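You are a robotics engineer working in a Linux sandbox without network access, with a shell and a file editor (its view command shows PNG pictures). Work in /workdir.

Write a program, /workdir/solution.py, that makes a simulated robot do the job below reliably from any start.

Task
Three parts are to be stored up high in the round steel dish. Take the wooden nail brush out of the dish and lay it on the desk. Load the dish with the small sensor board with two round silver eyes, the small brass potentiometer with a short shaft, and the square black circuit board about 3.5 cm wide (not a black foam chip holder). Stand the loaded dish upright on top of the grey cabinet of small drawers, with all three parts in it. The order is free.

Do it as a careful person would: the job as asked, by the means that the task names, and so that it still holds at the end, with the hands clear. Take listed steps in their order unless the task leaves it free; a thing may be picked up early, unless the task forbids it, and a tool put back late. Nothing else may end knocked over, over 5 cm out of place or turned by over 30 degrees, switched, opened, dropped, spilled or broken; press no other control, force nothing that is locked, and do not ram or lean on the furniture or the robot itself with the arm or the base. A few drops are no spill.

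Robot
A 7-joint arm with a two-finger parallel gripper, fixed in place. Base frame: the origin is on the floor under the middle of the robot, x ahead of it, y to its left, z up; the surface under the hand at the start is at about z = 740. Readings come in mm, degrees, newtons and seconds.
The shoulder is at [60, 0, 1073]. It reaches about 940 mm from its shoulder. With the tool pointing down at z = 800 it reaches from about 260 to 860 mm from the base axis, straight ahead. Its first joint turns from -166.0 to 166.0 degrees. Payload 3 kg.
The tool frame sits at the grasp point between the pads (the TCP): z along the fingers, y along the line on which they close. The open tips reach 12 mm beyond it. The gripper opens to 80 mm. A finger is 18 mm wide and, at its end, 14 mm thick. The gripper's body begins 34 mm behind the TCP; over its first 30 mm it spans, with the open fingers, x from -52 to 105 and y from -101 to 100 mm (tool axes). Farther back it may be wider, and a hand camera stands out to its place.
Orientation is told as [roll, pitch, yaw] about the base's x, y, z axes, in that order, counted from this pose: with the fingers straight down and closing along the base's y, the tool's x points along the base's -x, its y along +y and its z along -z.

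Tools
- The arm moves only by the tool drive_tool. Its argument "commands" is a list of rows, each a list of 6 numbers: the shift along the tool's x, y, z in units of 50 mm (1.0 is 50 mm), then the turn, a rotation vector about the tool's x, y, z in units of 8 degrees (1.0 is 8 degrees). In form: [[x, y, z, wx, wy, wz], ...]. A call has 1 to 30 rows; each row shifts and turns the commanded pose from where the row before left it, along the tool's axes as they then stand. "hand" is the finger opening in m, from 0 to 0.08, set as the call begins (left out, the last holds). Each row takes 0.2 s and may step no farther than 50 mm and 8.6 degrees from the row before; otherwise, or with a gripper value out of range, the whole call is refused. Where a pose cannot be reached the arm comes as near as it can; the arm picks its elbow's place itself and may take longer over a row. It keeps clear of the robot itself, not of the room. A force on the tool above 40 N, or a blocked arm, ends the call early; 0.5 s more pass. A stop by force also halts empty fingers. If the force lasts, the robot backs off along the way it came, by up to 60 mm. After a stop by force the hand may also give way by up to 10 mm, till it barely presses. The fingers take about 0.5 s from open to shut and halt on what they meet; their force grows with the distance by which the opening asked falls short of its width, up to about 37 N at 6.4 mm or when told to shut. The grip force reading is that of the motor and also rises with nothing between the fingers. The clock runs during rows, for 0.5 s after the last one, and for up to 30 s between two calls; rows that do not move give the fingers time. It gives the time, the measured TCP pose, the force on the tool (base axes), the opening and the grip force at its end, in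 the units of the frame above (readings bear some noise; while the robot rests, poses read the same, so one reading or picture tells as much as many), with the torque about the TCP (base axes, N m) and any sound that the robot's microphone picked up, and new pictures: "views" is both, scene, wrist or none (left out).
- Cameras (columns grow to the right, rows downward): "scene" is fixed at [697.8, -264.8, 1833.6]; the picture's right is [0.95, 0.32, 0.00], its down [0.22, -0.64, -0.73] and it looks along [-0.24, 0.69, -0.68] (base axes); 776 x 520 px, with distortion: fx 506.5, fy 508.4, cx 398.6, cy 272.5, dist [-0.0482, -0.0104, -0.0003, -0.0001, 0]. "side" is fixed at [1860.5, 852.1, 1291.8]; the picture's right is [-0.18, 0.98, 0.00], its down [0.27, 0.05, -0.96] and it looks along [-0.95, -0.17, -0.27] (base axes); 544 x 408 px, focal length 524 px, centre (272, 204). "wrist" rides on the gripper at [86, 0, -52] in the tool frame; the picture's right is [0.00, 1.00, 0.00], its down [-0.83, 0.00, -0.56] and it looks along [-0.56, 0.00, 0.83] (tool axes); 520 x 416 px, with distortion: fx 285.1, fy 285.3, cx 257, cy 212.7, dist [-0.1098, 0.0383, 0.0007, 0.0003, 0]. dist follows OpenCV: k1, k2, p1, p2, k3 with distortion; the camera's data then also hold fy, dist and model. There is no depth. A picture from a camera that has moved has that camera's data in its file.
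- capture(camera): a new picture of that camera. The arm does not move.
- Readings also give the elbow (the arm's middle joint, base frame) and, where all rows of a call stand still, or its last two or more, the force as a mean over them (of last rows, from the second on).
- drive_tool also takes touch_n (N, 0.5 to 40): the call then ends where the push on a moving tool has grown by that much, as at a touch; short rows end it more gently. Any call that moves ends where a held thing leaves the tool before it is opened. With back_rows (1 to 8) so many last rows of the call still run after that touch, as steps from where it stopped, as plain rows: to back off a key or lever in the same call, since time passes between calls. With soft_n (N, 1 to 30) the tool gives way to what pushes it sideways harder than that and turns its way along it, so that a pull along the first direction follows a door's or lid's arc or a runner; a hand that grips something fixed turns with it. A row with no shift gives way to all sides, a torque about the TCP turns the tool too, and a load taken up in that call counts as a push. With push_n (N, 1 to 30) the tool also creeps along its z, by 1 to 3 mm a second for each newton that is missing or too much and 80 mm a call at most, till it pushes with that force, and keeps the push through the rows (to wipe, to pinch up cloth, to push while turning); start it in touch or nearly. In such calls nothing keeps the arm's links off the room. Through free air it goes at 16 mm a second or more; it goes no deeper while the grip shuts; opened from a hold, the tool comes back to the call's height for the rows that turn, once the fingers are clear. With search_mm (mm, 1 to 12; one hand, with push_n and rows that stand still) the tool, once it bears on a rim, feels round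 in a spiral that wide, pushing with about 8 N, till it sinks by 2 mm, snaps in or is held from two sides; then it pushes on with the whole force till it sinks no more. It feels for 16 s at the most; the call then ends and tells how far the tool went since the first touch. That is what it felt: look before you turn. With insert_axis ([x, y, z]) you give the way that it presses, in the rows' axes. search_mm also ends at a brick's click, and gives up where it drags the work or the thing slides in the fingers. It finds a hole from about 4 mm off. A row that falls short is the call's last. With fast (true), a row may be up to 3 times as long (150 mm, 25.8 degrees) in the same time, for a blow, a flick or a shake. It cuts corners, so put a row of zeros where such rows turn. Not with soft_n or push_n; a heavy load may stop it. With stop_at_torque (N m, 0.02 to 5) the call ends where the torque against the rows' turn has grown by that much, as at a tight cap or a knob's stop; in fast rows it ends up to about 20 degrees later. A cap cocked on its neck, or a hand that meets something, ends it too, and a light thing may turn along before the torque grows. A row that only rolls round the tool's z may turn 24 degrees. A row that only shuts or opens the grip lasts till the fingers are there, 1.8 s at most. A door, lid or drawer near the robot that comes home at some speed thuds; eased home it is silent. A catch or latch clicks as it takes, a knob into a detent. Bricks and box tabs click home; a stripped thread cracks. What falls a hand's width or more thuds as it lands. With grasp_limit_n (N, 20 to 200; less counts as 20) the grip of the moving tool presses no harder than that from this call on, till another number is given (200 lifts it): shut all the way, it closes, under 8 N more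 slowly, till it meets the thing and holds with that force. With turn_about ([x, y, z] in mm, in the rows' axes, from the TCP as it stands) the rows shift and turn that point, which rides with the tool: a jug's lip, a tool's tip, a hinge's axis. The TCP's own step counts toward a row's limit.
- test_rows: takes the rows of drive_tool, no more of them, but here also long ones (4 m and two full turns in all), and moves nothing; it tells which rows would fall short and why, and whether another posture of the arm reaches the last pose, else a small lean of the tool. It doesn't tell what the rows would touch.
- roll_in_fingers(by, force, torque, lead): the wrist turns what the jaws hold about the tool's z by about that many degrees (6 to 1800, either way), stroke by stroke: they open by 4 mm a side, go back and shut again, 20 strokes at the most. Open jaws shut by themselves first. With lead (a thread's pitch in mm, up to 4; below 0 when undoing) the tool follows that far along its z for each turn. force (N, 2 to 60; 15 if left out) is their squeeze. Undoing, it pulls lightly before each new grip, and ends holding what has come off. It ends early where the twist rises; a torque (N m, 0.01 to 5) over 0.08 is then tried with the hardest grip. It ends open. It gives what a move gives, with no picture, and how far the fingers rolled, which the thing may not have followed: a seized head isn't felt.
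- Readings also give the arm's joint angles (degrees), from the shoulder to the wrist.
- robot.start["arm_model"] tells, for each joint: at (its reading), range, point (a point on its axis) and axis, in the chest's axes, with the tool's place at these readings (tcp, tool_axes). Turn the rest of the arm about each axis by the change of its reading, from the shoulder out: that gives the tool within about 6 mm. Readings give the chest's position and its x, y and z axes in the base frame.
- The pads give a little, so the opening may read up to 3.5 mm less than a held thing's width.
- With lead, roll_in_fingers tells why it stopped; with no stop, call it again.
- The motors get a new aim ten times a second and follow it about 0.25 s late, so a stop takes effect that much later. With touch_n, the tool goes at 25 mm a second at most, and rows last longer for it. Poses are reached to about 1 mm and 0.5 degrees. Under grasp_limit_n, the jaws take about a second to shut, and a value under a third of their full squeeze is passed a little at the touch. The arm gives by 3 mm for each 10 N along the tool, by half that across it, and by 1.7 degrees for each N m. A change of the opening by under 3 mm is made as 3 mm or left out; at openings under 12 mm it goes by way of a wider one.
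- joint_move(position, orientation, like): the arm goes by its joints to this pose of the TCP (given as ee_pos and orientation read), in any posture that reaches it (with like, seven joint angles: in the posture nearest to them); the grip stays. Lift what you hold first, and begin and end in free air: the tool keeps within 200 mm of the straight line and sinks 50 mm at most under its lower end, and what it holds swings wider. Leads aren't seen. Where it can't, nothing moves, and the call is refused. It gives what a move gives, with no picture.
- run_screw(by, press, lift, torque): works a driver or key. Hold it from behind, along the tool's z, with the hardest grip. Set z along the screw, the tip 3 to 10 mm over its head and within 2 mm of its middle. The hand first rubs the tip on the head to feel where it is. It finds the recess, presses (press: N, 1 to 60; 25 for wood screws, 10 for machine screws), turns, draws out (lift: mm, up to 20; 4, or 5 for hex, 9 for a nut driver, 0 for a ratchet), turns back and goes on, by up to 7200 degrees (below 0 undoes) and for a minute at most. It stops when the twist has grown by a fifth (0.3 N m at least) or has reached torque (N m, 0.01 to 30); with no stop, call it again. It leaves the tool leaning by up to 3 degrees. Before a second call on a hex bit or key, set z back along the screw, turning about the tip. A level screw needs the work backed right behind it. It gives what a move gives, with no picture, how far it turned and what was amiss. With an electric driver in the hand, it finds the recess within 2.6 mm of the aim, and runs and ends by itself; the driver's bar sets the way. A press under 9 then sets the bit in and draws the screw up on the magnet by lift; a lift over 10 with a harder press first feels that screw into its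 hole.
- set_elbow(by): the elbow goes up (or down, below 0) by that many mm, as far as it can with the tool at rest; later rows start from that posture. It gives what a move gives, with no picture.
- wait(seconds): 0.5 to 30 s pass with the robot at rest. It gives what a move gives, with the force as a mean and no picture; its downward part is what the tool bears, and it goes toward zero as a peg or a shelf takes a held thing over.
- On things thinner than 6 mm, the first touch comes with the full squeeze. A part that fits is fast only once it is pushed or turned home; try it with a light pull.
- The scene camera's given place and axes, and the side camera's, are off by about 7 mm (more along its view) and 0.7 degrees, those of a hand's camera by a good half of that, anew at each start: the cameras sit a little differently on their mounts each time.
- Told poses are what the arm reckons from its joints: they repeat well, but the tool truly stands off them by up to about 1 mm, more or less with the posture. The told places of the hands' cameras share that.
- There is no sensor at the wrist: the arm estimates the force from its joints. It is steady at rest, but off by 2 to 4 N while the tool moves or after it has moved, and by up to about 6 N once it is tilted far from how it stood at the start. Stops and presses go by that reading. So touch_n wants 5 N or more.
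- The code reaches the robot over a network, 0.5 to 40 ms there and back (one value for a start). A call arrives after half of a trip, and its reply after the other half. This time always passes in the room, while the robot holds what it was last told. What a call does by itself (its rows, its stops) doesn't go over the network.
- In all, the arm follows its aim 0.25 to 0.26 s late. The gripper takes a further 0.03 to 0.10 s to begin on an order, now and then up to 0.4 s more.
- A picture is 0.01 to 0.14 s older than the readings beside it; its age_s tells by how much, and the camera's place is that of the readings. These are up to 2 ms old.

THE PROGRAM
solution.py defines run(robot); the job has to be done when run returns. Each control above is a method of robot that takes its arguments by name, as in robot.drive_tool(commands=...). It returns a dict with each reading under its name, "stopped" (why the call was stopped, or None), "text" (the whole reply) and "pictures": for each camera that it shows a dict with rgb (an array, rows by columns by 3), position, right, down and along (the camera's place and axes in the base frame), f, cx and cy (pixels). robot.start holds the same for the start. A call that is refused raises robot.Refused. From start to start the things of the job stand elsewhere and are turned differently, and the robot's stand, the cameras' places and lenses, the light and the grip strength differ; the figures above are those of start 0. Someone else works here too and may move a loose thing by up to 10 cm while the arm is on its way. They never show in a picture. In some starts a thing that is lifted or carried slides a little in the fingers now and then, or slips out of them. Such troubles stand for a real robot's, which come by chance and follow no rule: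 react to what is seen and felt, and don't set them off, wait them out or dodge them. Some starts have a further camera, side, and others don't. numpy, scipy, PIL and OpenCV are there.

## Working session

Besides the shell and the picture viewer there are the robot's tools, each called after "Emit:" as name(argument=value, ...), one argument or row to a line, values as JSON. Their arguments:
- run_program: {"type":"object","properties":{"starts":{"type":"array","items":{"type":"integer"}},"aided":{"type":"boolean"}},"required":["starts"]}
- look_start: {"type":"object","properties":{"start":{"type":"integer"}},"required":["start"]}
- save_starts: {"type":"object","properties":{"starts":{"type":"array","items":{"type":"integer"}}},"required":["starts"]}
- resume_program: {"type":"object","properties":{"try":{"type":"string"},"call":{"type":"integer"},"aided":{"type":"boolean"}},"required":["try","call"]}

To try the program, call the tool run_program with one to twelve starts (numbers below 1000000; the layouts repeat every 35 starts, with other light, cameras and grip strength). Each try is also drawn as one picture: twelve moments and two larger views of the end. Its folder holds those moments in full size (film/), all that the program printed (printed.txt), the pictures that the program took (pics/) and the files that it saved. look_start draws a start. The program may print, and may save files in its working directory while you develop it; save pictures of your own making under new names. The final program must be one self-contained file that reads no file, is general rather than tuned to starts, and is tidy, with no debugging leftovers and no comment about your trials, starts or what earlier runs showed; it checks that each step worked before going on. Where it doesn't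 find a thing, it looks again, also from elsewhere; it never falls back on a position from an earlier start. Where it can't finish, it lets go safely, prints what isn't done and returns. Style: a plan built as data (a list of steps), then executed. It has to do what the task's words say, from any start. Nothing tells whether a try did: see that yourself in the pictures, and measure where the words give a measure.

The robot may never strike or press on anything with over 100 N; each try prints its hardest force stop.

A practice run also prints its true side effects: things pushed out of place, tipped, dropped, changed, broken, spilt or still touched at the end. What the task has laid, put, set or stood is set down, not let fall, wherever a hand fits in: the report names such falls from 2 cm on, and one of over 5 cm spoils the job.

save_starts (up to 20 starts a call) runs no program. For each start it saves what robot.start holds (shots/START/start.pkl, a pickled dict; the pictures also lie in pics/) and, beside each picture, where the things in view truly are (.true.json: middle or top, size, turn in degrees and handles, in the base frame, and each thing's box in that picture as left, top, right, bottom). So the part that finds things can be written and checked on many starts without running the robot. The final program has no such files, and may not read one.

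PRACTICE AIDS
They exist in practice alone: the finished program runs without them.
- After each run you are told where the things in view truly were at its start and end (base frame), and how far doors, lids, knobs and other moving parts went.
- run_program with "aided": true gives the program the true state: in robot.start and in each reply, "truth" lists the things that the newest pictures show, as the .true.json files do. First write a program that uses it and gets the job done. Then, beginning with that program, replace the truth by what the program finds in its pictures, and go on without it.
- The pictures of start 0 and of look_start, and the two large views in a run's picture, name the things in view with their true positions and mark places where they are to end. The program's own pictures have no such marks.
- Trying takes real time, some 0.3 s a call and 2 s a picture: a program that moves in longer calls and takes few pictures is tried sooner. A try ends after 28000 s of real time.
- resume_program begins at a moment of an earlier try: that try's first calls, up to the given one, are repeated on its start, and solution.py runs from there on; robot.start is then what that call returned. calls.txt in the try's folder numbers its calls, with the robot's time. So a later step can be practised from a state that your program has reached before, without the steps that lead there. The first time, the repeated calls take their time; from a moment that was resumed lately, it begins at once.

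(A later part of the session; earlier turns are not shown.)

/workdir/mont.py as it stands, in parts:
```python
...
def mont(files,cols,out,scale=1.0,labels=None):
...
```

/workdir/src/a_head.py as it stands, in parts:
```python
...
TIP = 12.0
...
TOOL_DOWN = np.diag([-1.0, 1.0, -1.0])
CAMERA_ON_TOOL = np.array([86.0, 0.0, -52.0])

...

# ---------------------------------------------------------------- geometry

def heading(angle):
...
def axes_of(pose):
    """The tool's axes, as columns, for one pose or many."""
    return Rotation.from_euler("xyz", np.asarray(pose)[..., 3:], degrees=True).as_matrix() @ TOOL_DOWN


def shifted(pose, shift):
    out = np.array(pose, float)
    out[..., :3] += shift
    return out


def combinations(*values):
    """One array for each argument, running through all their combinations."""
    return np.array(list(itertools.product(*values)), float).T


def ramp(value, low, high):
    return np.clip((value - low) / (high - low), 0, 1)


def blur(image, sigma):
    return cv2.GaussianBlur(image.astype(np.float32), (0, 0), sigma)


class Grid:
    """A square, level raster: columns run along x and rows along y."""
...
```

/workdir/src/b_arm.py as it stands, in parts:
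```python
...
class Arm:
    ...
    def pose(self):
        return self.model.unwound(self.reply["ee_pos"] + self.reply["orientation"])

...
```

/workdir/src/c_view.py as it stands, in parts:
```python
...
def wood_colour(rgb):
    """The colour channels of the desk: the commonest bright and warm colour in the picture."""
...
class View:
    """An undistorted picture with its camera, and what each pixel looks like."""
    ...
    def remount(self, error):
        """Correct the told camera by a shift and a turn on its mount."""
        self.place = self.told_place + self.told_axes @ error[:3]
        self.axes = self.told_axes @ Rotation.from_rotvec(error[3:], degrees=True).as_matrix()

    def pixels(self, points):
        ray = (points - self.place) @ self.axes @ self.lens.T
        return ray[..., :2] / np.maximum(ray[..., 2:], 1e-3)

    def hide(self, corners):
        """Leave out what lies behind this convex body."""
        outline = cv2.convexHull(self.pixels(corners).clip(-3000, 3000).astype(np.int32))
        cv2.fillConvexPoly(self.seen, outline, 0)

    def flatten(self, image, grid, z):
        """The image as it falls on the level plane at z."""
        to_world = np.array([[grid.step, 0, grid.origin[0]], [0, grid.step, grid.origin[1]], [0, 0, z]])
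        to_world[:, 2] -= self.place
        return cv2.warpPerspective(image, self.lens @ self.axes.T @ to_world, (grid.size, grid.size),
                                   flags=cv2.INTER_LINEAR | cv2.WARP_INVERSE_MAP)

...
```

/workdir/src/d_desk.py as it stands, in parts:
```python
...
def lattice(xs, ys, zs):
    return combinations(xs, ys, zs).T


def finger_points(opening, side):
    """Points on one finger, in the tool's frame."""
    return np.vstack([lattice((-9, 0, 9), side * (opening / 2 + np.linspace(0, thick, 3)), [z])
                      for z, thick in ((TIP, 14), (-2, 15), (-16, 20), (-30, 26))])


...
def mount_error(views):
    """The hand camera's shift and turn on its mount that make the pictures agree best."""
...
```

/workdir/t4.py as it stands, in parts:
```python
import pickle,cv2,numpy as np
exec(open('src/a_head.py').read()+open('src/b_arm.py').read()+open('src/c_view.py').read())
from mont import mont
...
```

```bash
cd /workdir && cat src/c_view.py src/d_desk.py collect.py tab.py mont.py
```

```text
# ---------------------------------------------------------------- pictures

def colour_channels(rgb):
    """Warmth (red over blue), tint (green over the others) and brightness, all as logarithms."""
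    log = np.log(blur(rgb, 0.7) + 8)
    red, green, blue = log.transpose(2, 0, 1)
    return np.dstack([red - blue, green - 0.55 * red - 0.45 * blue, log.mean(2)])


def wood_colour(rgb):
    """The colour channels of the desk: the commonest bright and warm colour in the picture."""
    pixels = colour_channels(rgb).reshape(-1, 3)
    pixels = pixels[np.abs(pixels[:, 1] - 0.035) < 0.06]
    votes, edges = np.histogram(pixels[:, 0], 65, (0.25, 0.9), weights=np.exp(2 * pixels[:, 2]))
    warmth = edges[np.argmax(ndimage.gaussian_filter1d(votes, 4) * np.exp(5 * edges[1:]))]
    pixels = pixels[np.abs(pixels[:, 0] - warmth) < 0.06]
    return np.median(pixels[pixels[:, 2] > np.median(pixels[:, 2])], axis=0)


class View:
    """An undistorted picture with its camera, and what each pixel looks like."""

    BORDER = 20

    def __init__(self, picture, wood):
        axes = np.column_stack([picture[name] for name in ("right", "down", "along")])
        self.told_axes = Rotation.from_matrix(axes).as_matrix()
        self.told_place = np.array(picture["position"], float)
        self.axes, self.place = self.told_axes, self.told_place
        lens = np.array([[picture["f"], 0, picture["cx"]], [0, picture.get("fy", picture["f"]), picture["cy"]],
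                         [0, 0, 1.0]])
        self.lens = lens + [[0, 0, self.BORDER], [0, 0, self.BORDER], [0, 0, 0]]
        rows, cols = picture["rgb"].shape[:2]
        maps = cv2.initUndistortRectifyMap(lens, np.array(picture.get("dist", np.zeros(5)), float), None, self.lens,
                                           (cols + 2 * self.BORDER, rows + 2 * self.BORDER), cv2.CV_32FC1)
        self.rgb = cv2.remap(picture["rgb"], *maps, cv2.INTER_CUBIC, borderMode=cv2.BORDER_REPLICATE)
        self.seen = (cv2.remap(np.ones((rows, cols), np.float32), *maps, cv2.INTER_LINEAR) > 0.99).astype(np.float32)
        self.classify(wood)

    def classify(self, wood):
        """Compare each pixel with the wood round about it, which follows shadows and sheen."""
        colour = colour_channels(self.rgb)
        self.brightness = colour[..., 2]
        self.lit = self.brightness > wood[2] - 0.55
        change = colour - wood
        for tolerance in ([0.13, 0.05, 0.8], [0.09, 0.05, 0.5], [0.08, 0.05, 0.4]):
            bare = cv2.erode((np.abs(change) < tolerance).all(2).astype(np.float32), np.ones((7, 7)))
            weighted = np.dstack([colour * bare[..., None], bare])
            coarse = cv2.resize(weighted, None, fx=0.25, fy=0.25, interpolation=cv2.INTER_AREA)
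            local = cv2.resize(blur(coarse, 3) + 0.03 * blur(coarse, 12), bare.shape[::-1])
            change = colour - (local[..., :3] + 0.001 * wood) / (local[..., 3:] + 0.001)
        warmth, tint, light = change.astype(np.float32).transpose(2, 0, 1)
        self.change = change
        dark = ramp(-light, 0.35, 0.85)
        self.looks = {
            "solid": np.maximum.reduce([ramp(-warmth, 0.07, 0.25), ramp(warmth, 0.12, 0.3), dark,
                                        ramp(np.abs(tint), 0.05, 0.11)]),
            "brass": ramp(warmth, 0.08, 0.3) * ramp(tint, 0.0, 0.07),
            "beech": ramp(warmth, 0.02, 0.14) * (1 - ramp(np.abs(tint), 0.05, 0.09)) * (1 - dark),
        }
        self.looks["wood"] = 1 - self.looks["solid"]

    def remount(self, error):
        """Correct the told camera by a shift and a turn on its mount."""
        self.place = self.told_place + self.told_axes @ error[:3]
        self.axes = self.told_axes @ Rotation.from_rotvec(error[3:], degrees=True).as_matrix()

    def pixels(self, points):
        ray = (points - self.place) @ self.axes @ self.lens.T
        return ray[..., :2] / np.maximum(ray[..., 2:], 1e-3)

    def hide(self, corners):
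        """Leave out what lies behind this convex body."""
        outline = cv2.convexHull(self.pixels(corners).clip(-3000, 3000).astype(np.int32))
        cv2.fillConvexPoly(self.seen, outline, 0)

    def flatten(self, image, grid, z):
        """The image as it falls on the level plane at z."""
        to_world = np.array([[grid.step, 0, grid.origin[0]], [0, grid.step, grid.origin[1]], [0, 0, z]])
        to_world[:, 2] -= self.place
        return cv2.warpPerspective(image, self.lens @ self.axes.T @ to_world, (grid.size, grid.size),
                                   flags=cv2.INTER_LINEAR | cv2.WARP_INVERSE_MAP)

    def cast(self, points, z):
        """Where the points are seen against the level plane at z."""
        ray = points - self.place
        return self.place[:2] + ray[..., :2] * (z - self.place[2]) / ray[..., 2:]


# ---------------------------------------------------------------- the desk and the room above it

def lattice(xs, ys, zs):
    return combinations(xs, ys, zs).T


def finger_points(opening, side):
    """Points on one finger, in the tool's frame."""
    return np.vstack([lattice((-9, 0, 9), side * (opening / 2 + np.linspace(0, thick, 3)), [z])
                      for z, thick in ((TIP, 14), (-2, 15), (-16, 20), (-30, 26))])


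def hand_points(opening):
    """Points on the underside of the fingers, the gripper's body, its camera and the wrist."""
    return np.vstack([
        finger_points(opening, -1), finger_points(opening, 1),
        lattice(np.linspace(-27, 27, 6), np.linspace(-94, 94, 17), [-34]),
        lattice((-33, -11, 11, 33), (-101, 101), [-40]),
        lattice((-52, -40), (-22, 0, 22), [-42]),
        lattice((75, 94), (-22, 0, 22), [-46]), lattice([106], (-22, 0, 22), [-55]),
        110 * heading(np.arange(0, 360, 30.0)) - 140 * UP])


class Desk:
    """The desk's outline, and the space above it that the pictures have shown to be empty."""

    LEVELS = np.r_[np.arange(0, 72, 4), np.arange(80, 330, 20)].astype(float)
    OVERHANG = 70

    def __init__(self, centre, views):
        self.grid = Grid(centre, REACH + 140, 4.0)
        bare = np.any([view.flatten(view.looks["wood"] * view.lit * view.seen, self.grid, DESK_Z) > 0.5
                       for view in views], 0)
        labels, count = ndimage.label(ndimage.binary_opening(bare, np.ones((9, 9))))
        if not count:
            raise Trouble("the desk is not in sight")
        self.first_sight = labels == 1 + np.argmax(np.bincount(labels.ravel())[1:])
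        self.empty = np.zeros((len(self.LEVELS),) + bare.shape, bool)
        self.outline_from(self.first_sight)

    def outline_from(self, bare):
        corners = cv2.boxPoints(cv2.minAreaRect(np.argwhere(bare)[:, ::-1].astype(np.float32)))
        self.inside = cv2.fillConvexPoly(np.zeros(bare.shape, np.uint8), np.rint(corners).astype(np.int32), 1) > 0
        self.to_edge = ndimage.distance_transform_edt(self.inside) * self.grid.step

    def carve(self, view):
        """All that lies on a line of sight to bare wood is empty."""
        wood = cv2.erode((view.looks["wood"] > 0.6) * view.seen, np.ones((2, 2)))
        for empty, level in zip(self.empty, DESK_Z + self.LEVELS):
            if level < view.place[2] - 40:
                empty |= view.flatten(wood, self.grid, level) > 0.7

    def heights(self):
        """How high things may stand on each cell."""
        tops = np.r_[self.LEVELS, self.LEVELS[-1]]
        standing = tops[np.cumprod(~self.empty, 0, dtype=np.uint8).sum(0)]
        low = np.searchsorted(self.LEVELS, self.OVERHANG)
        hanging = (~self.empty[:low] * tops[1:low + 1, None, None].astype(np.float32)).max(0)
        return np.maximum(standing, hanging) * (self.to_edge > 8)


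def mount_error(views):
    """The hand camera's shift and turn on its mount that make the pictures agree best."""
    sift, matcher = cv2.SIFT_create(1500, contrastThreshold=0.02), cv2.BFMatcher()
    marks = []
    for view in views:
        grey = cv2.cvtColor(view.rgb, cv2.COLOR_RGB2GRAY)
        points, codes = sift.detectAndCompute(grey, cv2.erode(view.seen, np.ones((9, 9))).astype(np.uint8))
        marks.append((np.array([[*point.pt, 1] for point in points]) @ np.linalg.inv(view.lens).T, codes))
    pairs = []
    for a, b in itertools.combinations(range(len(views)), 2):
        found = np.array([(one.queryIdx, one.trainIdx) for one, two in matcher.knnMatch(marks[a][1], marks[b][1], 2)
                          if one.distance < 0.75 * two.distance])
        if len(found) > 8 and np.linalg.norm(views[a].place - views[b].place) > 50:
            pairs.append((views[a], views[b], marks[a][0][found[:, 0]], marks[b][0][found[:, 1]]))

    def misses(error):
        for view in views:
            view.remount(error)
        out = []
        for one, two, rays_one, rays_two in pairs:
            base, u, v = two.place - one.place, rays_one @ one.axes.T, rays_two @ two.axes.T
            across_u, across_v = np.cross(base, u), np.cross(base, v)
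            spread = np.hypot(np.linalg.norm((across_u @ two.axes)[:, :2], axis=1),
                              np.linalg.norm((across_v @ one.axes)[:, :2], axis=1))
            out.append((across_u * v).sum(1) / spread * one.lens[0, 0])
        return np.concatenate(out + [error / [3, 3, 3, 0.3, 0.3, 0.3]])

    error = np.zeros(6)
    for scale in (3.0, 1.0, 0.5):
        error = least_squares(misses, error, loss="cauchy", f_scale=scale, x_scale=[1, 1, 1, 0.1, 0.1, 0.1]).x
    return error


import pickle
from scipy.cluster.vq import kmeans2
def run(robot):
    arm=Arm(robot); K=arm.model; log=[]; T={}
    def upd(r):
        for t in r.get('truth',[]): T[t['name']]=t
    upd(robot.start)
    vs=[View(p,wood_colour(p['rgb'])) for p in (robot.start['pictures'][c] for c in ('scene','wrist'))]
    desk=Desk(K.shoulder,vs); wood=wood_colour(robot.start['pictures']['wrist']['rgb'])
    P=desk.grid.points()[desk.first_sight]; P=P[K.radius(P)<REACH]
    P=P[np.argsort(K.bearing(P))]
    C,_=kmeans2(P,P[(np.linspace(.1,.9,5)*len(P)).astype(int)],minit='matrix')
    C=C[np.argsort(K.bearing(C))]
    if abs(K.bearing(C[-1])-K.bearing(arm.pose))<abs(K.bearing(C[0])-K.bearing(arm.pose)): C=C[::-1]
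    def shoot(name):
        r=robot.capture(camera='wrist'); upd(r)
        log.append(dict(name=name,pic=r['pictures']['wrist'],pose=arm.pose,width=arm.width,q=arm.reply['joint angles'],truth={t['name']:t for t in r['truth']}))
    def viewpoint(target,dist,zmin,yaw=None,avoid=[]):
        ry,pitch,aim=combinations(range(-90,181,15),range(-10,31,5),(22,34))
        poses=np.zeros((len(ry),6)); poses[:,4]=pitch; poses[:,5]=K.bearing(target)+ry
        A=axes_of(poses); ray=(A@np.stack([-np.sin(np.radians(aim)),0*aim,np.cos(np.radians(aim))],1)[...,None])[...,0]
        poses[:,:3]=target-dist*ray-A@CAMERA_ON_TOOL
        cost=K.strain(poses)+np.where(poses[:,2]<zmin,np.inf,0)
        cost+=np.abs(K.unwound(poses)[:,5]-arm.pose[5])/100 if yaw is None else np.abs(ry-yaw)/20
        if avoid: cost+=sum(3*(1-np.minimum(np.degrees(np.arccos((ray@a).clip(-1,1))),40)/40) for a in avoid)
        else: cost+=np.degrees(np.arccos(-ray[:,2].clip(-1,1)))/(10 if target[2]<900 else 30)
        i=np.argmin(cost); print('view',target.round(),poses[i].round(),round(cost[i],2),file=LOG)
        return poses[i],ray[i]
    LOG=open('log.txt','w')
    def ease(p,z):
        r=K.radius(p); q=np.r_[K.shoulder[:2]+(p[:2]-K.shoulder[:2])*np.clip(r,400,620)/r,z,0,0,K.unwound(p)[5]]
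        return q
    def go(p):
        arm.raise_elbow(); a=arm.pose; z=max(a[2],p[2])
        routes=[[p],[ease(a,z),ease(p,z),p]]
        if a[2]>1100>p[2]: routes=[[np.r_[p[:2],1110,p[3:]],p],[ease(a,z),ease(p,1110),p]]
        for route in routes:
            w=[a]+route
            if np.isfinite(K.strain(np.vstack([K.between(x,y,12) for x,y in zip(w,w[1:])]),4)).all(): break
        for x in route: arm.move(x)
        print('   ',len(route),arm.reply['joint angles'],arm.reply['t'],file=LOG)
    try:
        for i,c in enumerate(C):
            p,_=viewpoint(np.r_[c,DESK_Z],480,1110,yaw=(-30,60,0,90,15)[i]); go(p); shoot('survey')
        cab=np.array(T['small parts cabinet top']['top']); av=[]
        for d in (380,460):
            p,r=viewpoint(cab,d,1130,avoid=av); av.append(r); go(p); shoot('cabinet')
        for n in ['steel parts dish','distance sensor','brass potentiometer','stepper driver board']:
            c=np.array(T[n]['centre']); av=[]
            for d in ((290,270) if 'dish' in n else (210,200)):
                p,r=viewpoint(c,d,850,avoid=av); av.append(r); go(p); shoot(n)
            p=np.r_[c[:2],835,0,0,arm.pose[5]]
            if np.isfinite(K.strain(p)[0]): go(p); shoot(n+' last'); go(shifted(p,60*UP))
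    finally:
        pickle.dump(dict(start={k:v for k,v in robot.start.items()},log=log,truth=T),open('data.pkl','wb')); LOG.close()
import json,pickle,glob,numpy as np
def truth(s):
    T={}
    for f in glob.glob(f'shots/{s}/pics/*.true.json'):
        for t in json.load(open(f))['things']: T[t['name']]=t
    return T
if __name__=='__main__':
  names=set()
  for s in range(40):
    d=pickle.load(open(f'shots/{s}/start.pkl','rb'))
    T=truth(s); names|=set(T)
    D=T['electronics desk']; a=np.radians(D['yaw']); R=np.array([[np.cos(a),np.sin(a)],[-np.sin(a),np.cos(a)]])
    f=lambda p: (R@(np.array(p[:2])-D['top'][:2])).round().astype(int).tolist()
    g=lambda n: (f(T[n].get('centre',T[n].get('top'))),int((T[n]['yaw']-D['yaw']+180)%360-180),T[n].get('tilt')) if n in T else None
    print(s,'yaw',D['yaw'],'z',D['top'][2],'base',f([0,0]),'ee',f(d['ee_pos']),int(d['ee_pos'][2]),'side' in d['pictures'],'dish',g('steel parts dish'),'br',g('nail brush'),'cab',g('small parts cabinet top'),'S',g('distance sensor'),'P',g('brass potentiometer'),'B',g('stepper driver board'))
  print(names)
import cv2,numpy as np,sys
def mont(files,cols,out,scale=1.0,labels=None):
    ims=[cv2.imread(f) if isinstance(f,str) else f for f in files]
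    h=max(i.shape[0] for i in ims);w=max(i.shape[1] for i in ims)
    rows=(len(ims)+cols-1)//cols
    M=np.zeros((rows*h,cols*w,3),np.uint8)
    for k,i in enumerate(ims):
        i=i.copy()
        cv2.putText(i,str(labels[k] if labels else k),(5,20),0,0.7,(0,255,255),2)
        M[k//cols*h:k//cols*h+i.shape[0],k%cols*w:k%cols*w+i.shape[1]]=i
    if scale!=1: M=cv2.resize(M,None,fx=scale,fy=scale,interpolation=cv2.INTER_AREA if scale<1 else cv2.INTER_CUBIC)
    cv2.imwrite(out,M)
if __name__=='__main__':
    mont([f'shots/{s}/pics/000_scene.png' for s in range(1,7)],2,'v/a.png',labels=list(range(1,7)))
    mont([f'shots/{s}/pics/000_wrist.png' for s in range(1,13)],4,'v/b.png',labels=list(range(1,13)))
```

```bash
cd /workdir && cat > lib.py <<'EOF'
import glob,pickle,time,sys
exec(''.join(open(f).read() for f in sorted(glob.glob('/workdir/src/[a-e]_*.py'))))
from mont import mont
def data(s,run='007'):
    return pickle.load(open(f'/workdir/runs/{run}_start{s}/data.pkl','rb'))
def bgr(x): return np.ascontiguousarray(x[...,::-1])
def grey(x,lo=0,hi=1): return cv2.cvtColor((ramp(x,lo,hi)*255).astype(np.uint8),cv2.COLOR_GRAY2BGR)
EOF
python -c "
from lib import *
d=data(8)
print([l['name'] for l in d['log']])
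mont([bgr(l['pic']['rgb']) for l in d['log']],5,'v/a.png',0.75)
print(d['truth'].keys())
print(d['truth']['distance sensor'])
print(open('runs/007_start24/log.txt').read())
"
```

```text
['survey', 'survey', 'survey', 'survey', 'survey', 'cabinet', 'cabinet', 'steel parts dish', 'steel parts dish', 'steel parts dish last', 'distance sensor', 'distance sensor', 'distance sensor last', 'brass potentiometer', 'brass potentiometer', 'brass potentiometer last', 'stepper driver board', 'stepper driver board', 'stepper driver board last']
dict_keys(['nail brush', 'electronics desk', 'distance sensor', 'parts dish', 'brass potentiometer', 'stepper driver board', 'steel parts dish', 'small parts cabinet top', 'driver chip', 'green rechargeable cell', 'orange rechargeable cell', 'blue rechargeable cell', 'cell tray', 'clogged carbon filter', 'purple rechargeable cell', 'blinker kit board', 'soldering iron', 'choke coil', 'top right small parts cabinet drawer', 'voltage dial', 'supply power key', 'bench power supply', 'microfibre cloth', 'supply lead plug', 'brass spacer', 'spare relay', 'top second small parts cabinet drawer', 'top left small parts cabinet drawer', 'top third small parts cabinet drawer', 'second third small parts cabinet drawer', 'heat sink', 'LED lamp board', 'supply lead', 'iron stand', 'iron cord', 'tin of brass wool', 'cross screwdriver', 'brass potentiometer shaft', 'reel of solder', 'black jumper cap', 'red probe', 'black probe'])
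{'name': 'distance sensor', 'centre': [430.0, -499.0, 747.0], 'size': [45.0, 27.0, 14.0], 'yaw': 36.0, 'tilt': 2, 'foot_top_z': [739.0, 754.0]}
view [116. 633. 740.] [ 122.  642. 1144.    0.   15.   55.] 0.7
    1 [71.6, 27.1, 14.8, 69.2, 1.0, 97.2, 30.6] 5.6
view [373. 640. 740.] [ 387.  620. 1143.    0.   10.  124.] 1.2
    1 [54.8, 35.1, 16.9, 57.7, -18.2, 94.5, -55.1] 9.3
view [275. 340. 740.] [ 299.  379. 1141.    0.   20.   58.] 0.2
    1 [48.7, -6.9, 8.4, 113.5, 1.1, 93.1, -1.1] 13.3
view [588. 504. 740.] [ 556.  537. 1141.    0.   20.  134.] 0.29
    1 [47.3, 40.9, 11.1, 49.7, -27.3, 94.2, -79.1] 16.4
view [733. 335. 740.] [ 688.  296. 1140.    0.    5.   41.] 1.7
    1 [24.2, 31.6, 2.1, 62.5, -2.2, 90.9, -15.3] 21.1
view [ 190.  885. 1040.] [  83.  901. 1326.    0.  -10.   -8.] inf
```

View /workdir/v/a.png

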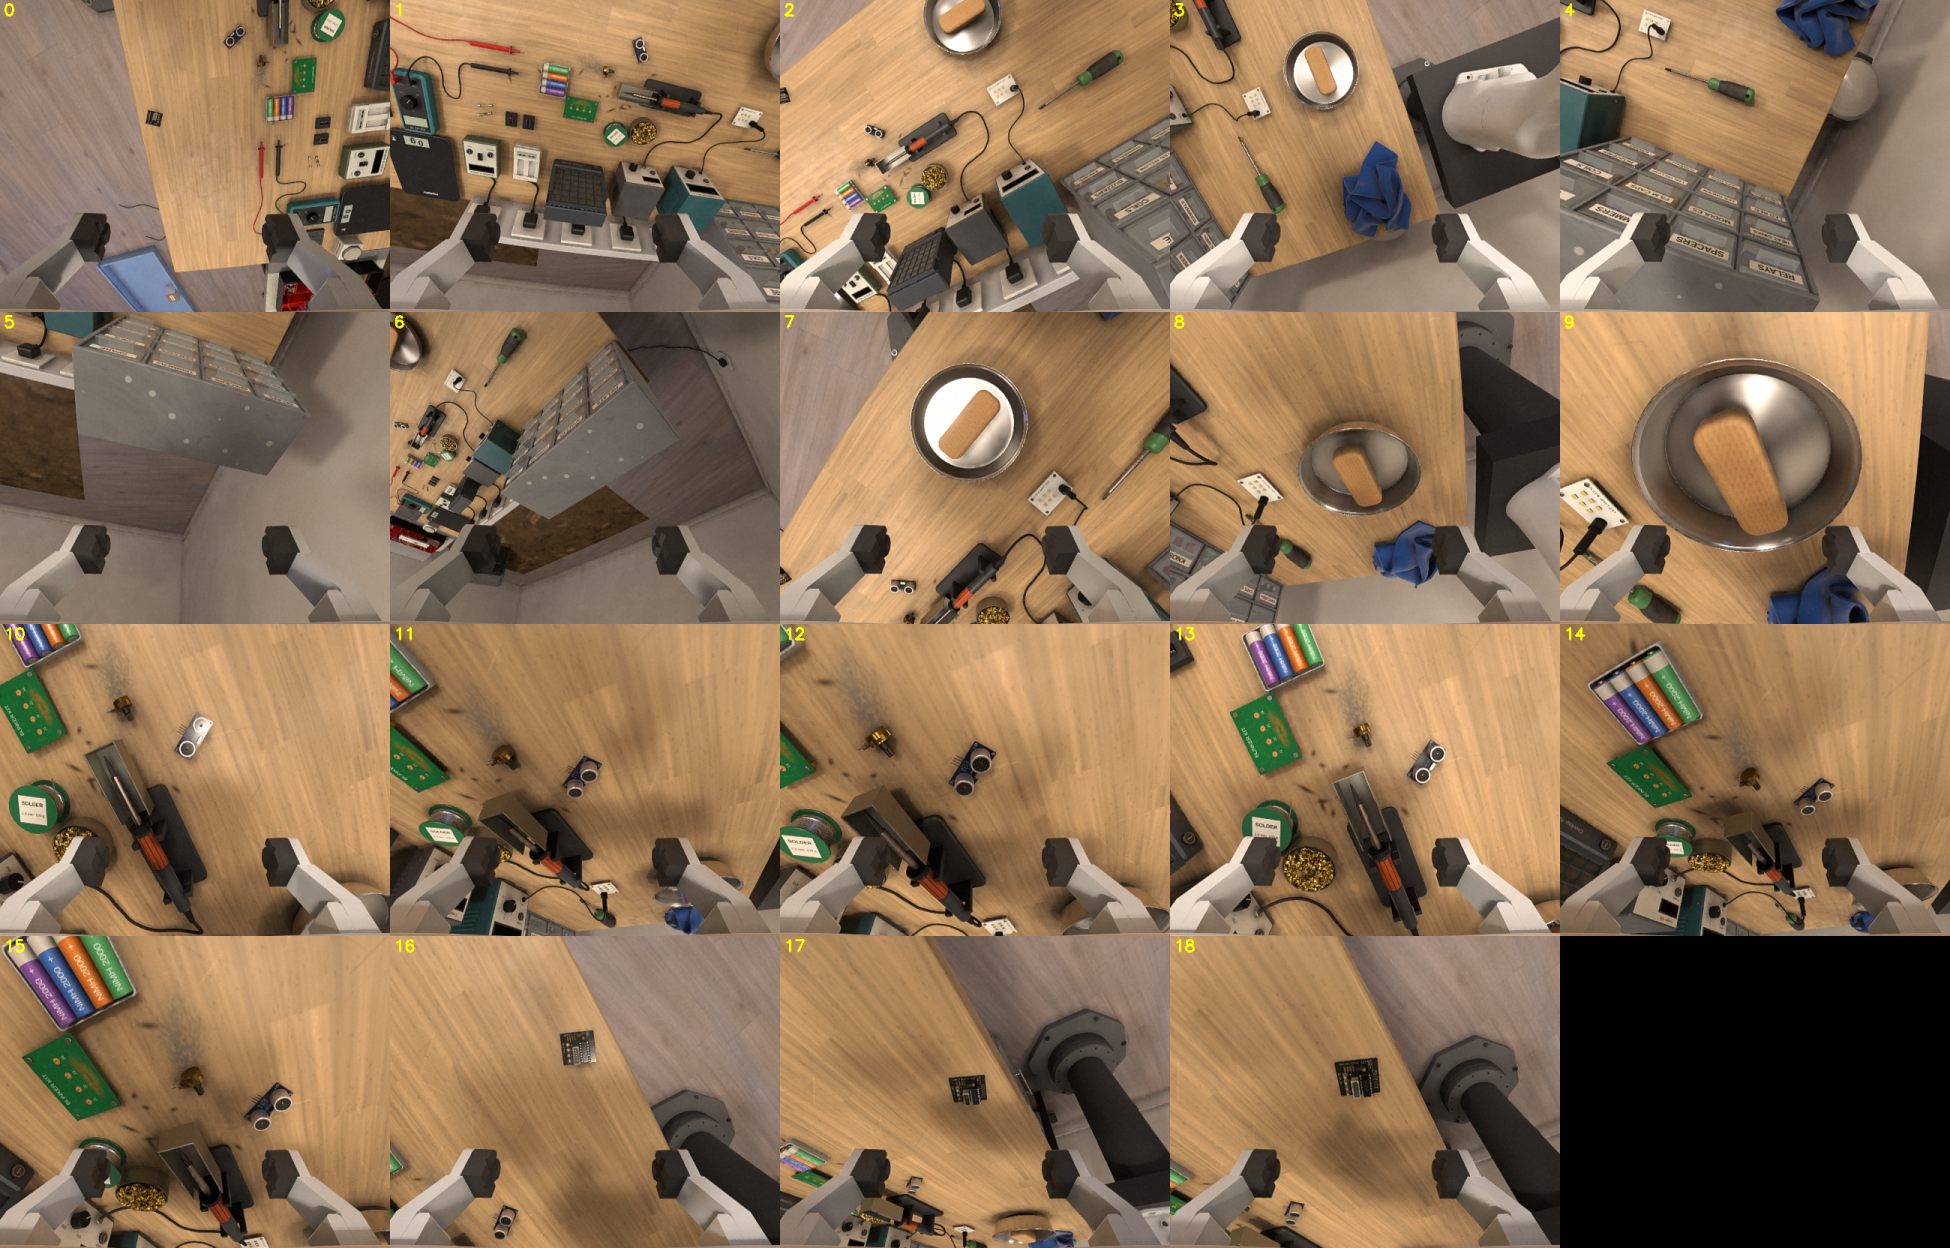

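```bash
cd /workdir && cat > t1.py <<'EOF'
from lib import *
d=data(8)
print(d['truth']['parts dish'],d['truth']['brass spacer'],d['truth']['choke coil'])
l=d['log'][16]
wood=wood_colour(d['start']['pictures']['wrist']['rgb'])
v=View(l['pic'],wood)
A=axes_of(l['pose'])
im=bgr(v.rgb)
im=cv2.resize(im,None,fx=2,fy=2)
for side in (-1,1):
    P=finger_points(l['width'],side)@A.T+l['pose'][:3]
    for p in v.pixels(P): cv2.circle(im,tuple((2*p).astype(int)),3,(0,0,255),-1)
cv2.imwrite('v/a.png',im[450:])
print((v.place-l['pose'][:3])@A)
for s in (7,32,8,34,16,1,11):
    d=data(s); wood=wood_colour(d['start']['pictures']['wrist']['rgb'])
    vs=[]
    for l in d['log']:
        v=View(l['pic'],wood); v.seen[300:]=0; vs.append(v)
    t=time.time()
    print(s,mount_error(vs[:5]).round(2),mount_error(vs[:7]).round(2),round(time.time()-t,1),mount_error(vs).round(2))
EOF
python t1.py
```

```text
{'name': 'parts dish', 'top': [340.0, -200.0, 754.0], 'size': [94.0, 94.0], 'yaw': -90.0} {'name': 'brass spacer', 'centre': [780.0, 30.0, 978.0], 'size': [9.0, 8.0, 14.0], 'yaw': -96.0, 'tilt': 0, 'foot_top_z': [971.0, 985.0]} {'name': 'choke coil', 'centre': [784.0, -108.0, 907.0], 'size': [18.0, 28.0, 18.0], 'yaw': -94.0, 'tilt': 0, 'foot_top_z': [898.0, 916.0]}
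[ 8.61940006e+01  4.57498134e-02 -5.23577326e+01]
7 [-0.29 -0.38  0.33 -0.26  0.25  0.02] [-0.31  1.35 -2.28 -0.19  0.24  0.08] 4.6 [ 0.02  1.54 -2.21 -0.13  0.26  0.02]
32 [ 0.62 -1.34 -0.08 -0.03  0.05 -0.05] [-3.44 -1.38 -0.25 -0.02  0.45  0.08] 3.2 [-1.31  2.24 -8.53  0.09  0.42 -0.07]
8 [ 2.89  1.16 -5.7  -0.28  0.36 -0.28] [ 2.84  2.01 -7.65 -0.29  0.31 -0.2 ] 2.7 [ 2.88  3.39 -5.99 -0.05  0.35 -0.29]
34 [-0.92  0.71  2.08  0.05 -0.17 -0.37] [-0.3   3.54 -3.49  0.14 -0.2  -0.38] 3.0 [-0.89  3.21 -2.14  0.15 -0.16 -0.33]
16 [-3.09  3.25 -0.1  -0.14 -0.18 -0.17] [-1.76  6.35 -2.37  0.13 -0.29 -0.24] 2.7 [-3.92  5.58 -4.74 -0.08 -0.11 -0.12]
1 [-1.43 -0.66  0.62  0.4  -0.05  0.22] [-1.76 -0.34  0.67  0.43 -0.03  0.21] 2.3 [-1.66 -0.45  0.24  0.45 -0.02  0.27]
11 [-2.3  -0.1  -1.58 -0.03 -0.27  0.11] [-2.61  1.05 -4.75 -0.   -0.2   0.09] 4.0 [-5.37  0.88 -4.5  -0.01  0.09  0.15]
```

View /workdir/v/a.png

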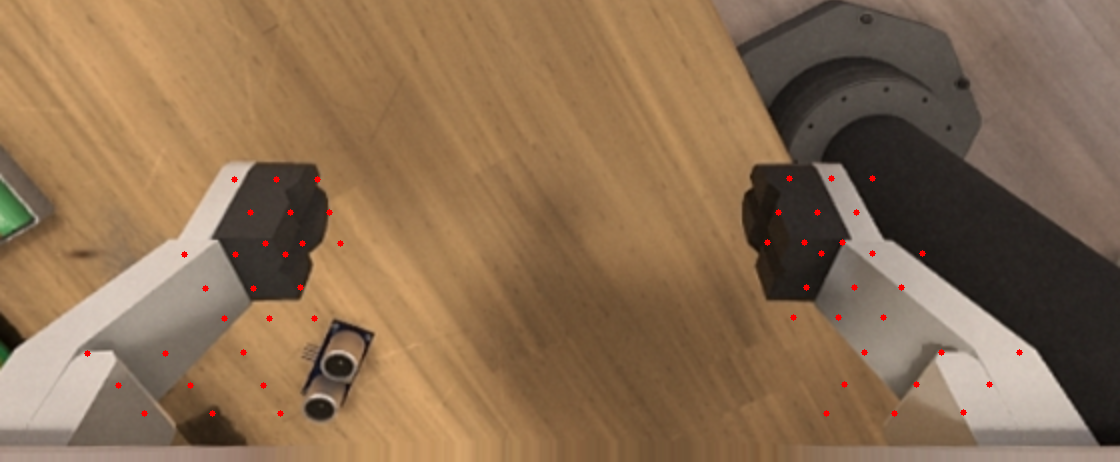

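```bash
cd /workdir && cat > t1.py <<'EOF'
from lib import *
def rays(views,pose,width,PAD):
    v=views[0]; A=axes_of(pose)
    b=np.max([x.brightness for x in views],0)
    out=[]
    for side in (-1,1):
        pad=pose[:3]+A@(np.array([PAD[0],side*(width/2+PAD[1]),PAD[2]]))
        c,r=np.rint(v.pixels(pad)).astype(int)
        w=b[r-60:r+61,c-60:c+61]
        lo,hi=np.percentile(w,[8,70])
        dark=1-ramp(w,lo+0.35*(hi-lo),lo+0.65*(hi-lo))
        sc=blur(dark,13)[30:-30,30:-30]
        j,i=ndimage.center_of_mass(np.maximum(sc-0.93*sc.max(),0))
        ray=np.linalg.inv(v.lens)@[c-30+i,r-30+j,1]
        out.append((pad,v.axes@ray/np.linalg.norm(ray)))
    M=[np.eye(3)-np.outer(r,r) for p,r in out]
    place=np.linalg.solve(sum(M),sum(m@p for m,(p,r) in zip(M,out)))
    return (place-v.place)@v.axes,b
PAD=(0,5,5)
E=[]
for s in range(40):
    d=pickle.load(open(f'shots/{s}/start.pkl','rb')); p=d['pictures']['wrist']
    v=View(p,wood_colour(p['rgb']))
    E.append(rays([v],np.array(d['ee_pos']+d['orientation']),d['width'],PAD)[0])
E=np.array(E); print(np.median(E,0),E.std(0),1.48*np.median(np.abs(E-np.median(E,0)),0))
ims=[]
for s in (7,32,8,34,16,1,11,24):
    d=data(s); wood=wood_colour(d['start']['pictures']['wrist']['rgb'])
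    L=d['log']; vs=[View(l['pic'],wood) for l in L]
    e,b=rays(vs[:5],L[0]['pose'],L[0]['width'],PAD); ims.append(grey(b[260:],3,5.5))
    print(s,E[s].round(1),e.round(1),rays(vs[-5:],L[-5]['pose'],L[0]['width'],PAD)[0].round(1))
mont(ims,2,'v/a.png')
EOF
python t1.py
```

```text
[-0.05376232  0.52306047  3.90372982] [2.48636748 2.58794289 6.31680266] [2.23849417 2.80355784 5.94326007]
7 [-1.2 -1.8 -3.5] [0.4 0.4 0.4] [1.1 0.3 0.1]
32 [-0.9  3.2 -6.8] [-1.   1.2 -5.6] [-0.7  1.3 -6.1]
8 [ 1.9  0.2 -6.6] [ 3.6  2.7 -3.1] [ 4.1  2.1 -3.1]
34 [-0.   2.3 -0.4] [-0.8  1.4  0.2] [-1.3  1.4  0.7]
16 [-3.5  4.1 -2.9] [-3.8  3.3 -2.1] [-3.3  3.1 -2. ]
1 [-1.1 -2.7  2.7] [-1.9 -2.6  3.5] [-1.8 -2.8  3.3]
11 [-4.9 -0.  -4.5] [-5.4 -0.2 -2.7] [-5.1  0.3 -2. ]
24 [ 2.8 -0.1  1.2] [ 3.2 -0.8  1.7] [ 3.2 -0.8  1.7]
```

View /workdir/v/a.png

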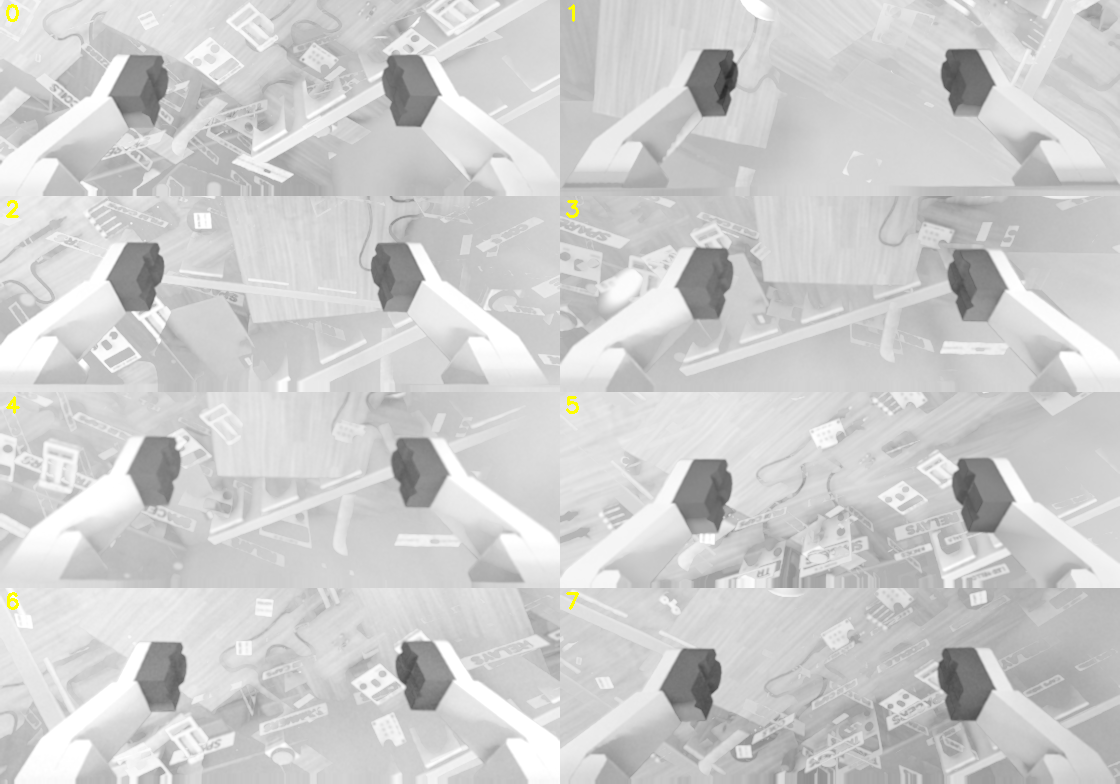

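```bash
cd /workdir && python - <<'EOF'
import re
s=open('src/d_desk.py').read()
i=s.index('def mount_error')
s=s[:i].rstrip()+'\n'
s=s.replace('''def finger_points(opening, side):
    """Points on one finger, in the tool's frame."""
    return np.vstack([lattice((-9, 0, 9), side * (opening / 2 + np.linspace(0, thick, 3)), [z])
                      for z, thick in ((TIP, 14), (-2, 15), (-16, 20), (-30, 26))])


''','')
open('src/d_desk.py','w').write(s)
s=open('src/c_view.py').read()
s=s.replace('''    def remount(self, error):
        """Correct the told camera by a shift and a turn on its mount."""
        self.place = self.told_place + self.told_axes @ error[:3]
        self.axes = self.told_axes @ Rotation.from_rotvec(error[3:], degrees=True).as_matrix()

''','')
s=s.replace('''        self.told_axes = Rotation.from_matrix(axes).as_matrix()
        self.told_place = np.array(picture["position"], float)
        self.axes, self.place = self.told_axes, self.told_place
''','''        self.axes = Rotation.from_matrix(axes).as_matrix()
        self.place = np.array(picture["position"], float)
''')
s+='''

def mount_shift(views, pose, opening):
    """How far the hand camera sits from its told place, in its own axes, judged by the two dark finger pads."""
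    view, backlit = views[-1], np.max([view.brightness for view in views], 0)
    pads = in_base(pose, [PAD_MIDDLE * (1, side, 1) + (0, side * opening / 2, 0) for side in (-1, 1)])
    across = []
    for col, row in np.rint(view.pixels(pads)).astype(int):
        window = backlit[row - 60:row + 61, col - 60:col + 61]
        dark = blur(ramp(np.percentile(window, 70) - window, 0.35, 0.6), 13)[30:-30, 30:-30]
        down, right = ndimage.center_of_mass(np.maximum(dark - 0.93 * dark.max(), 0))
        ray = view.axes @ np.linalg.solve(view.lens, [col - 30 + right, row - 30 + down, 1])
        across.append(np.eye(3) - np.outer(ray, ray) / (ray @ ray))
    place = np.linalg.solve(across[0] + across[1], across[0] @ pads[0] + across[1] @ pads[1])
    return np.nan_to_num((place - view.place) @ view.axes).clip(-9, 9)
'''
open('src/c_view.py','w').write(s)
s=open('src/a_head.py').read()
s=s.replace('''def shifted(pose, shift):''','''def in_base(pose, points):
    """Points given in the tool's frame, in the base frame, for one pose or many."""
    return np.asarray(points) @ np.swapaxes(axes_of(pose), -1, -2) + np.asarray(pose)[..., None, :3]


def shifted(pose, shift):''')
s=s.replace('''CAMERA_ON_TOOL =''','''PAD_MIDDLE = np.array([0.0, 5.0, 5.0])
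CAMERA_ON_TOOL =''')
s=s.replace('''def ramp(''','''def lattice(xs, ys, zs):
    return combinations(xs, ys, zs).T


def ramp(''')
s=s.replace('''# ---------------------------------------------------------------- geometry
''','''# ---------------------------------------------------------------- geometry
''')
s+=''
open('src/a_head.py','w').write(s)
s=open('src/d_desk.py').read()
s=s.replace('''def lattice(xs, ys, zs):
    return combinations(xs, ys, zs).T


''','''def finger_points(opening, side):
    """Points on one finger, in the tool's frame."""
    return np.vstack([lattice((-9, 0, 9), side * (opening / 2 + np.linspace(inner, outer, 3)), [z])
                      for z, inner, outer in ((TIP, 0, 14), (-2, 0, 16), (-16, 4, 27), (-30, 10, 40))])


''')
open('src/d_desk.py','w').write(s)
EOF
cat >> lib.py <<'EOF'
def load(s,run='007'):
    d=data(s,run); wood=wood_colour(d['start']['pictures']['wrist']['rgb'])
    L=d['log']; vs=[View(l['pic'],wood) for l in L]
    e=mount_shift(vs[:5],L[4]['pose'],L[4]['width'])
    for v,l in zip(vs,L):
        v.place=v.place+v.axes@e; v.name=l['name']; v.pose=l['pose']
        for side in (-1,1): v.hide(in_base(l['pose'],finger_points(l['width']+2,side)*[1.3,1,1]))
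    return d,vs,e
def inframe(v,img,c,yaw,z,half,step):
    g=Grid(c,half*1.42,step); f=v.flatten(img,g,z); n=g.size//2
    M=cv2.getRotationMatrix2D((n,n),yaw,1); f=cv2.warpAffine(f,M,(g.size,g.size)); k=int(half/step)
    return f[n-k:n+k+1,n-k:n+k+1]
EOF
cat > t1.py <<'EOF'
from lib import *
rows=[[] for _ in range(7)]
for s in (7,32,8,34,16,1,11):
    d,vs,e=load(s); T=d['truth']
    k=0
    for n,z in (('stepper driver board',743),('distance sensor',745),('brass potentiometer',748)):
        v=[v for v in vs if v.name==n][0]
        rows[k].append(bgr(inframe(v,v.rgb,T[n]['centre'],T[n]['yaw'],z,32,0.33)))
        rows[k+1].append(grey(inframe(v,v.looks['solid'],T[n]['centre'],T[n]['yaw'],z,32,0.33)))
        if k==4: rows[5][-1][...,0]=(255*inframe(v,1-v.looks['brass'],T[n]['centre'],T[n]['yaw'],z,32,0.33)*rows[5][-1][...,0]/255)
        k+=2
    print(s,[ (t['name'],t['size']) for t in T.values() if 'chip' in t['name'] or 'foam' in t['name']])
ims=sum(rows,[])
for im in ims:
    n=im.shape[0]//2
    for t in range(-3,4): cv2.circle(im,(n+30*t,n),1,(0,0,255),-1); cv2.circle(im,(n,n+30*t),1,(0,0,255),-1)
mont(ims,7,'v/a.png',labels=['']*99)
EOF
python t1.py
```

```text
7 [('driver chip', [22.0, 6.0, 3.0])]
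32 [('driver chip', [22.0, 6.0, 3.0]), ('unmarked spare chip', [6.0, 19.0, 3.0]), ('red-dotted reject chip', [6.0, 19.0, 3.0]), ('chip carrier foam', [26.0, 34.0, 8.0])]
8 [('driver chip', [22.0, 6.0, 3.0])]
34 [('driver chip', [22.0, 6.0, 3.0])]
16 [('driver chip', [22.0, 6.0, 3.0])]
1 [('driver chip', [22.0, 6.0, 3.0])]
11 [('driver chip', [22.0, 6.0, 3.0])]
```

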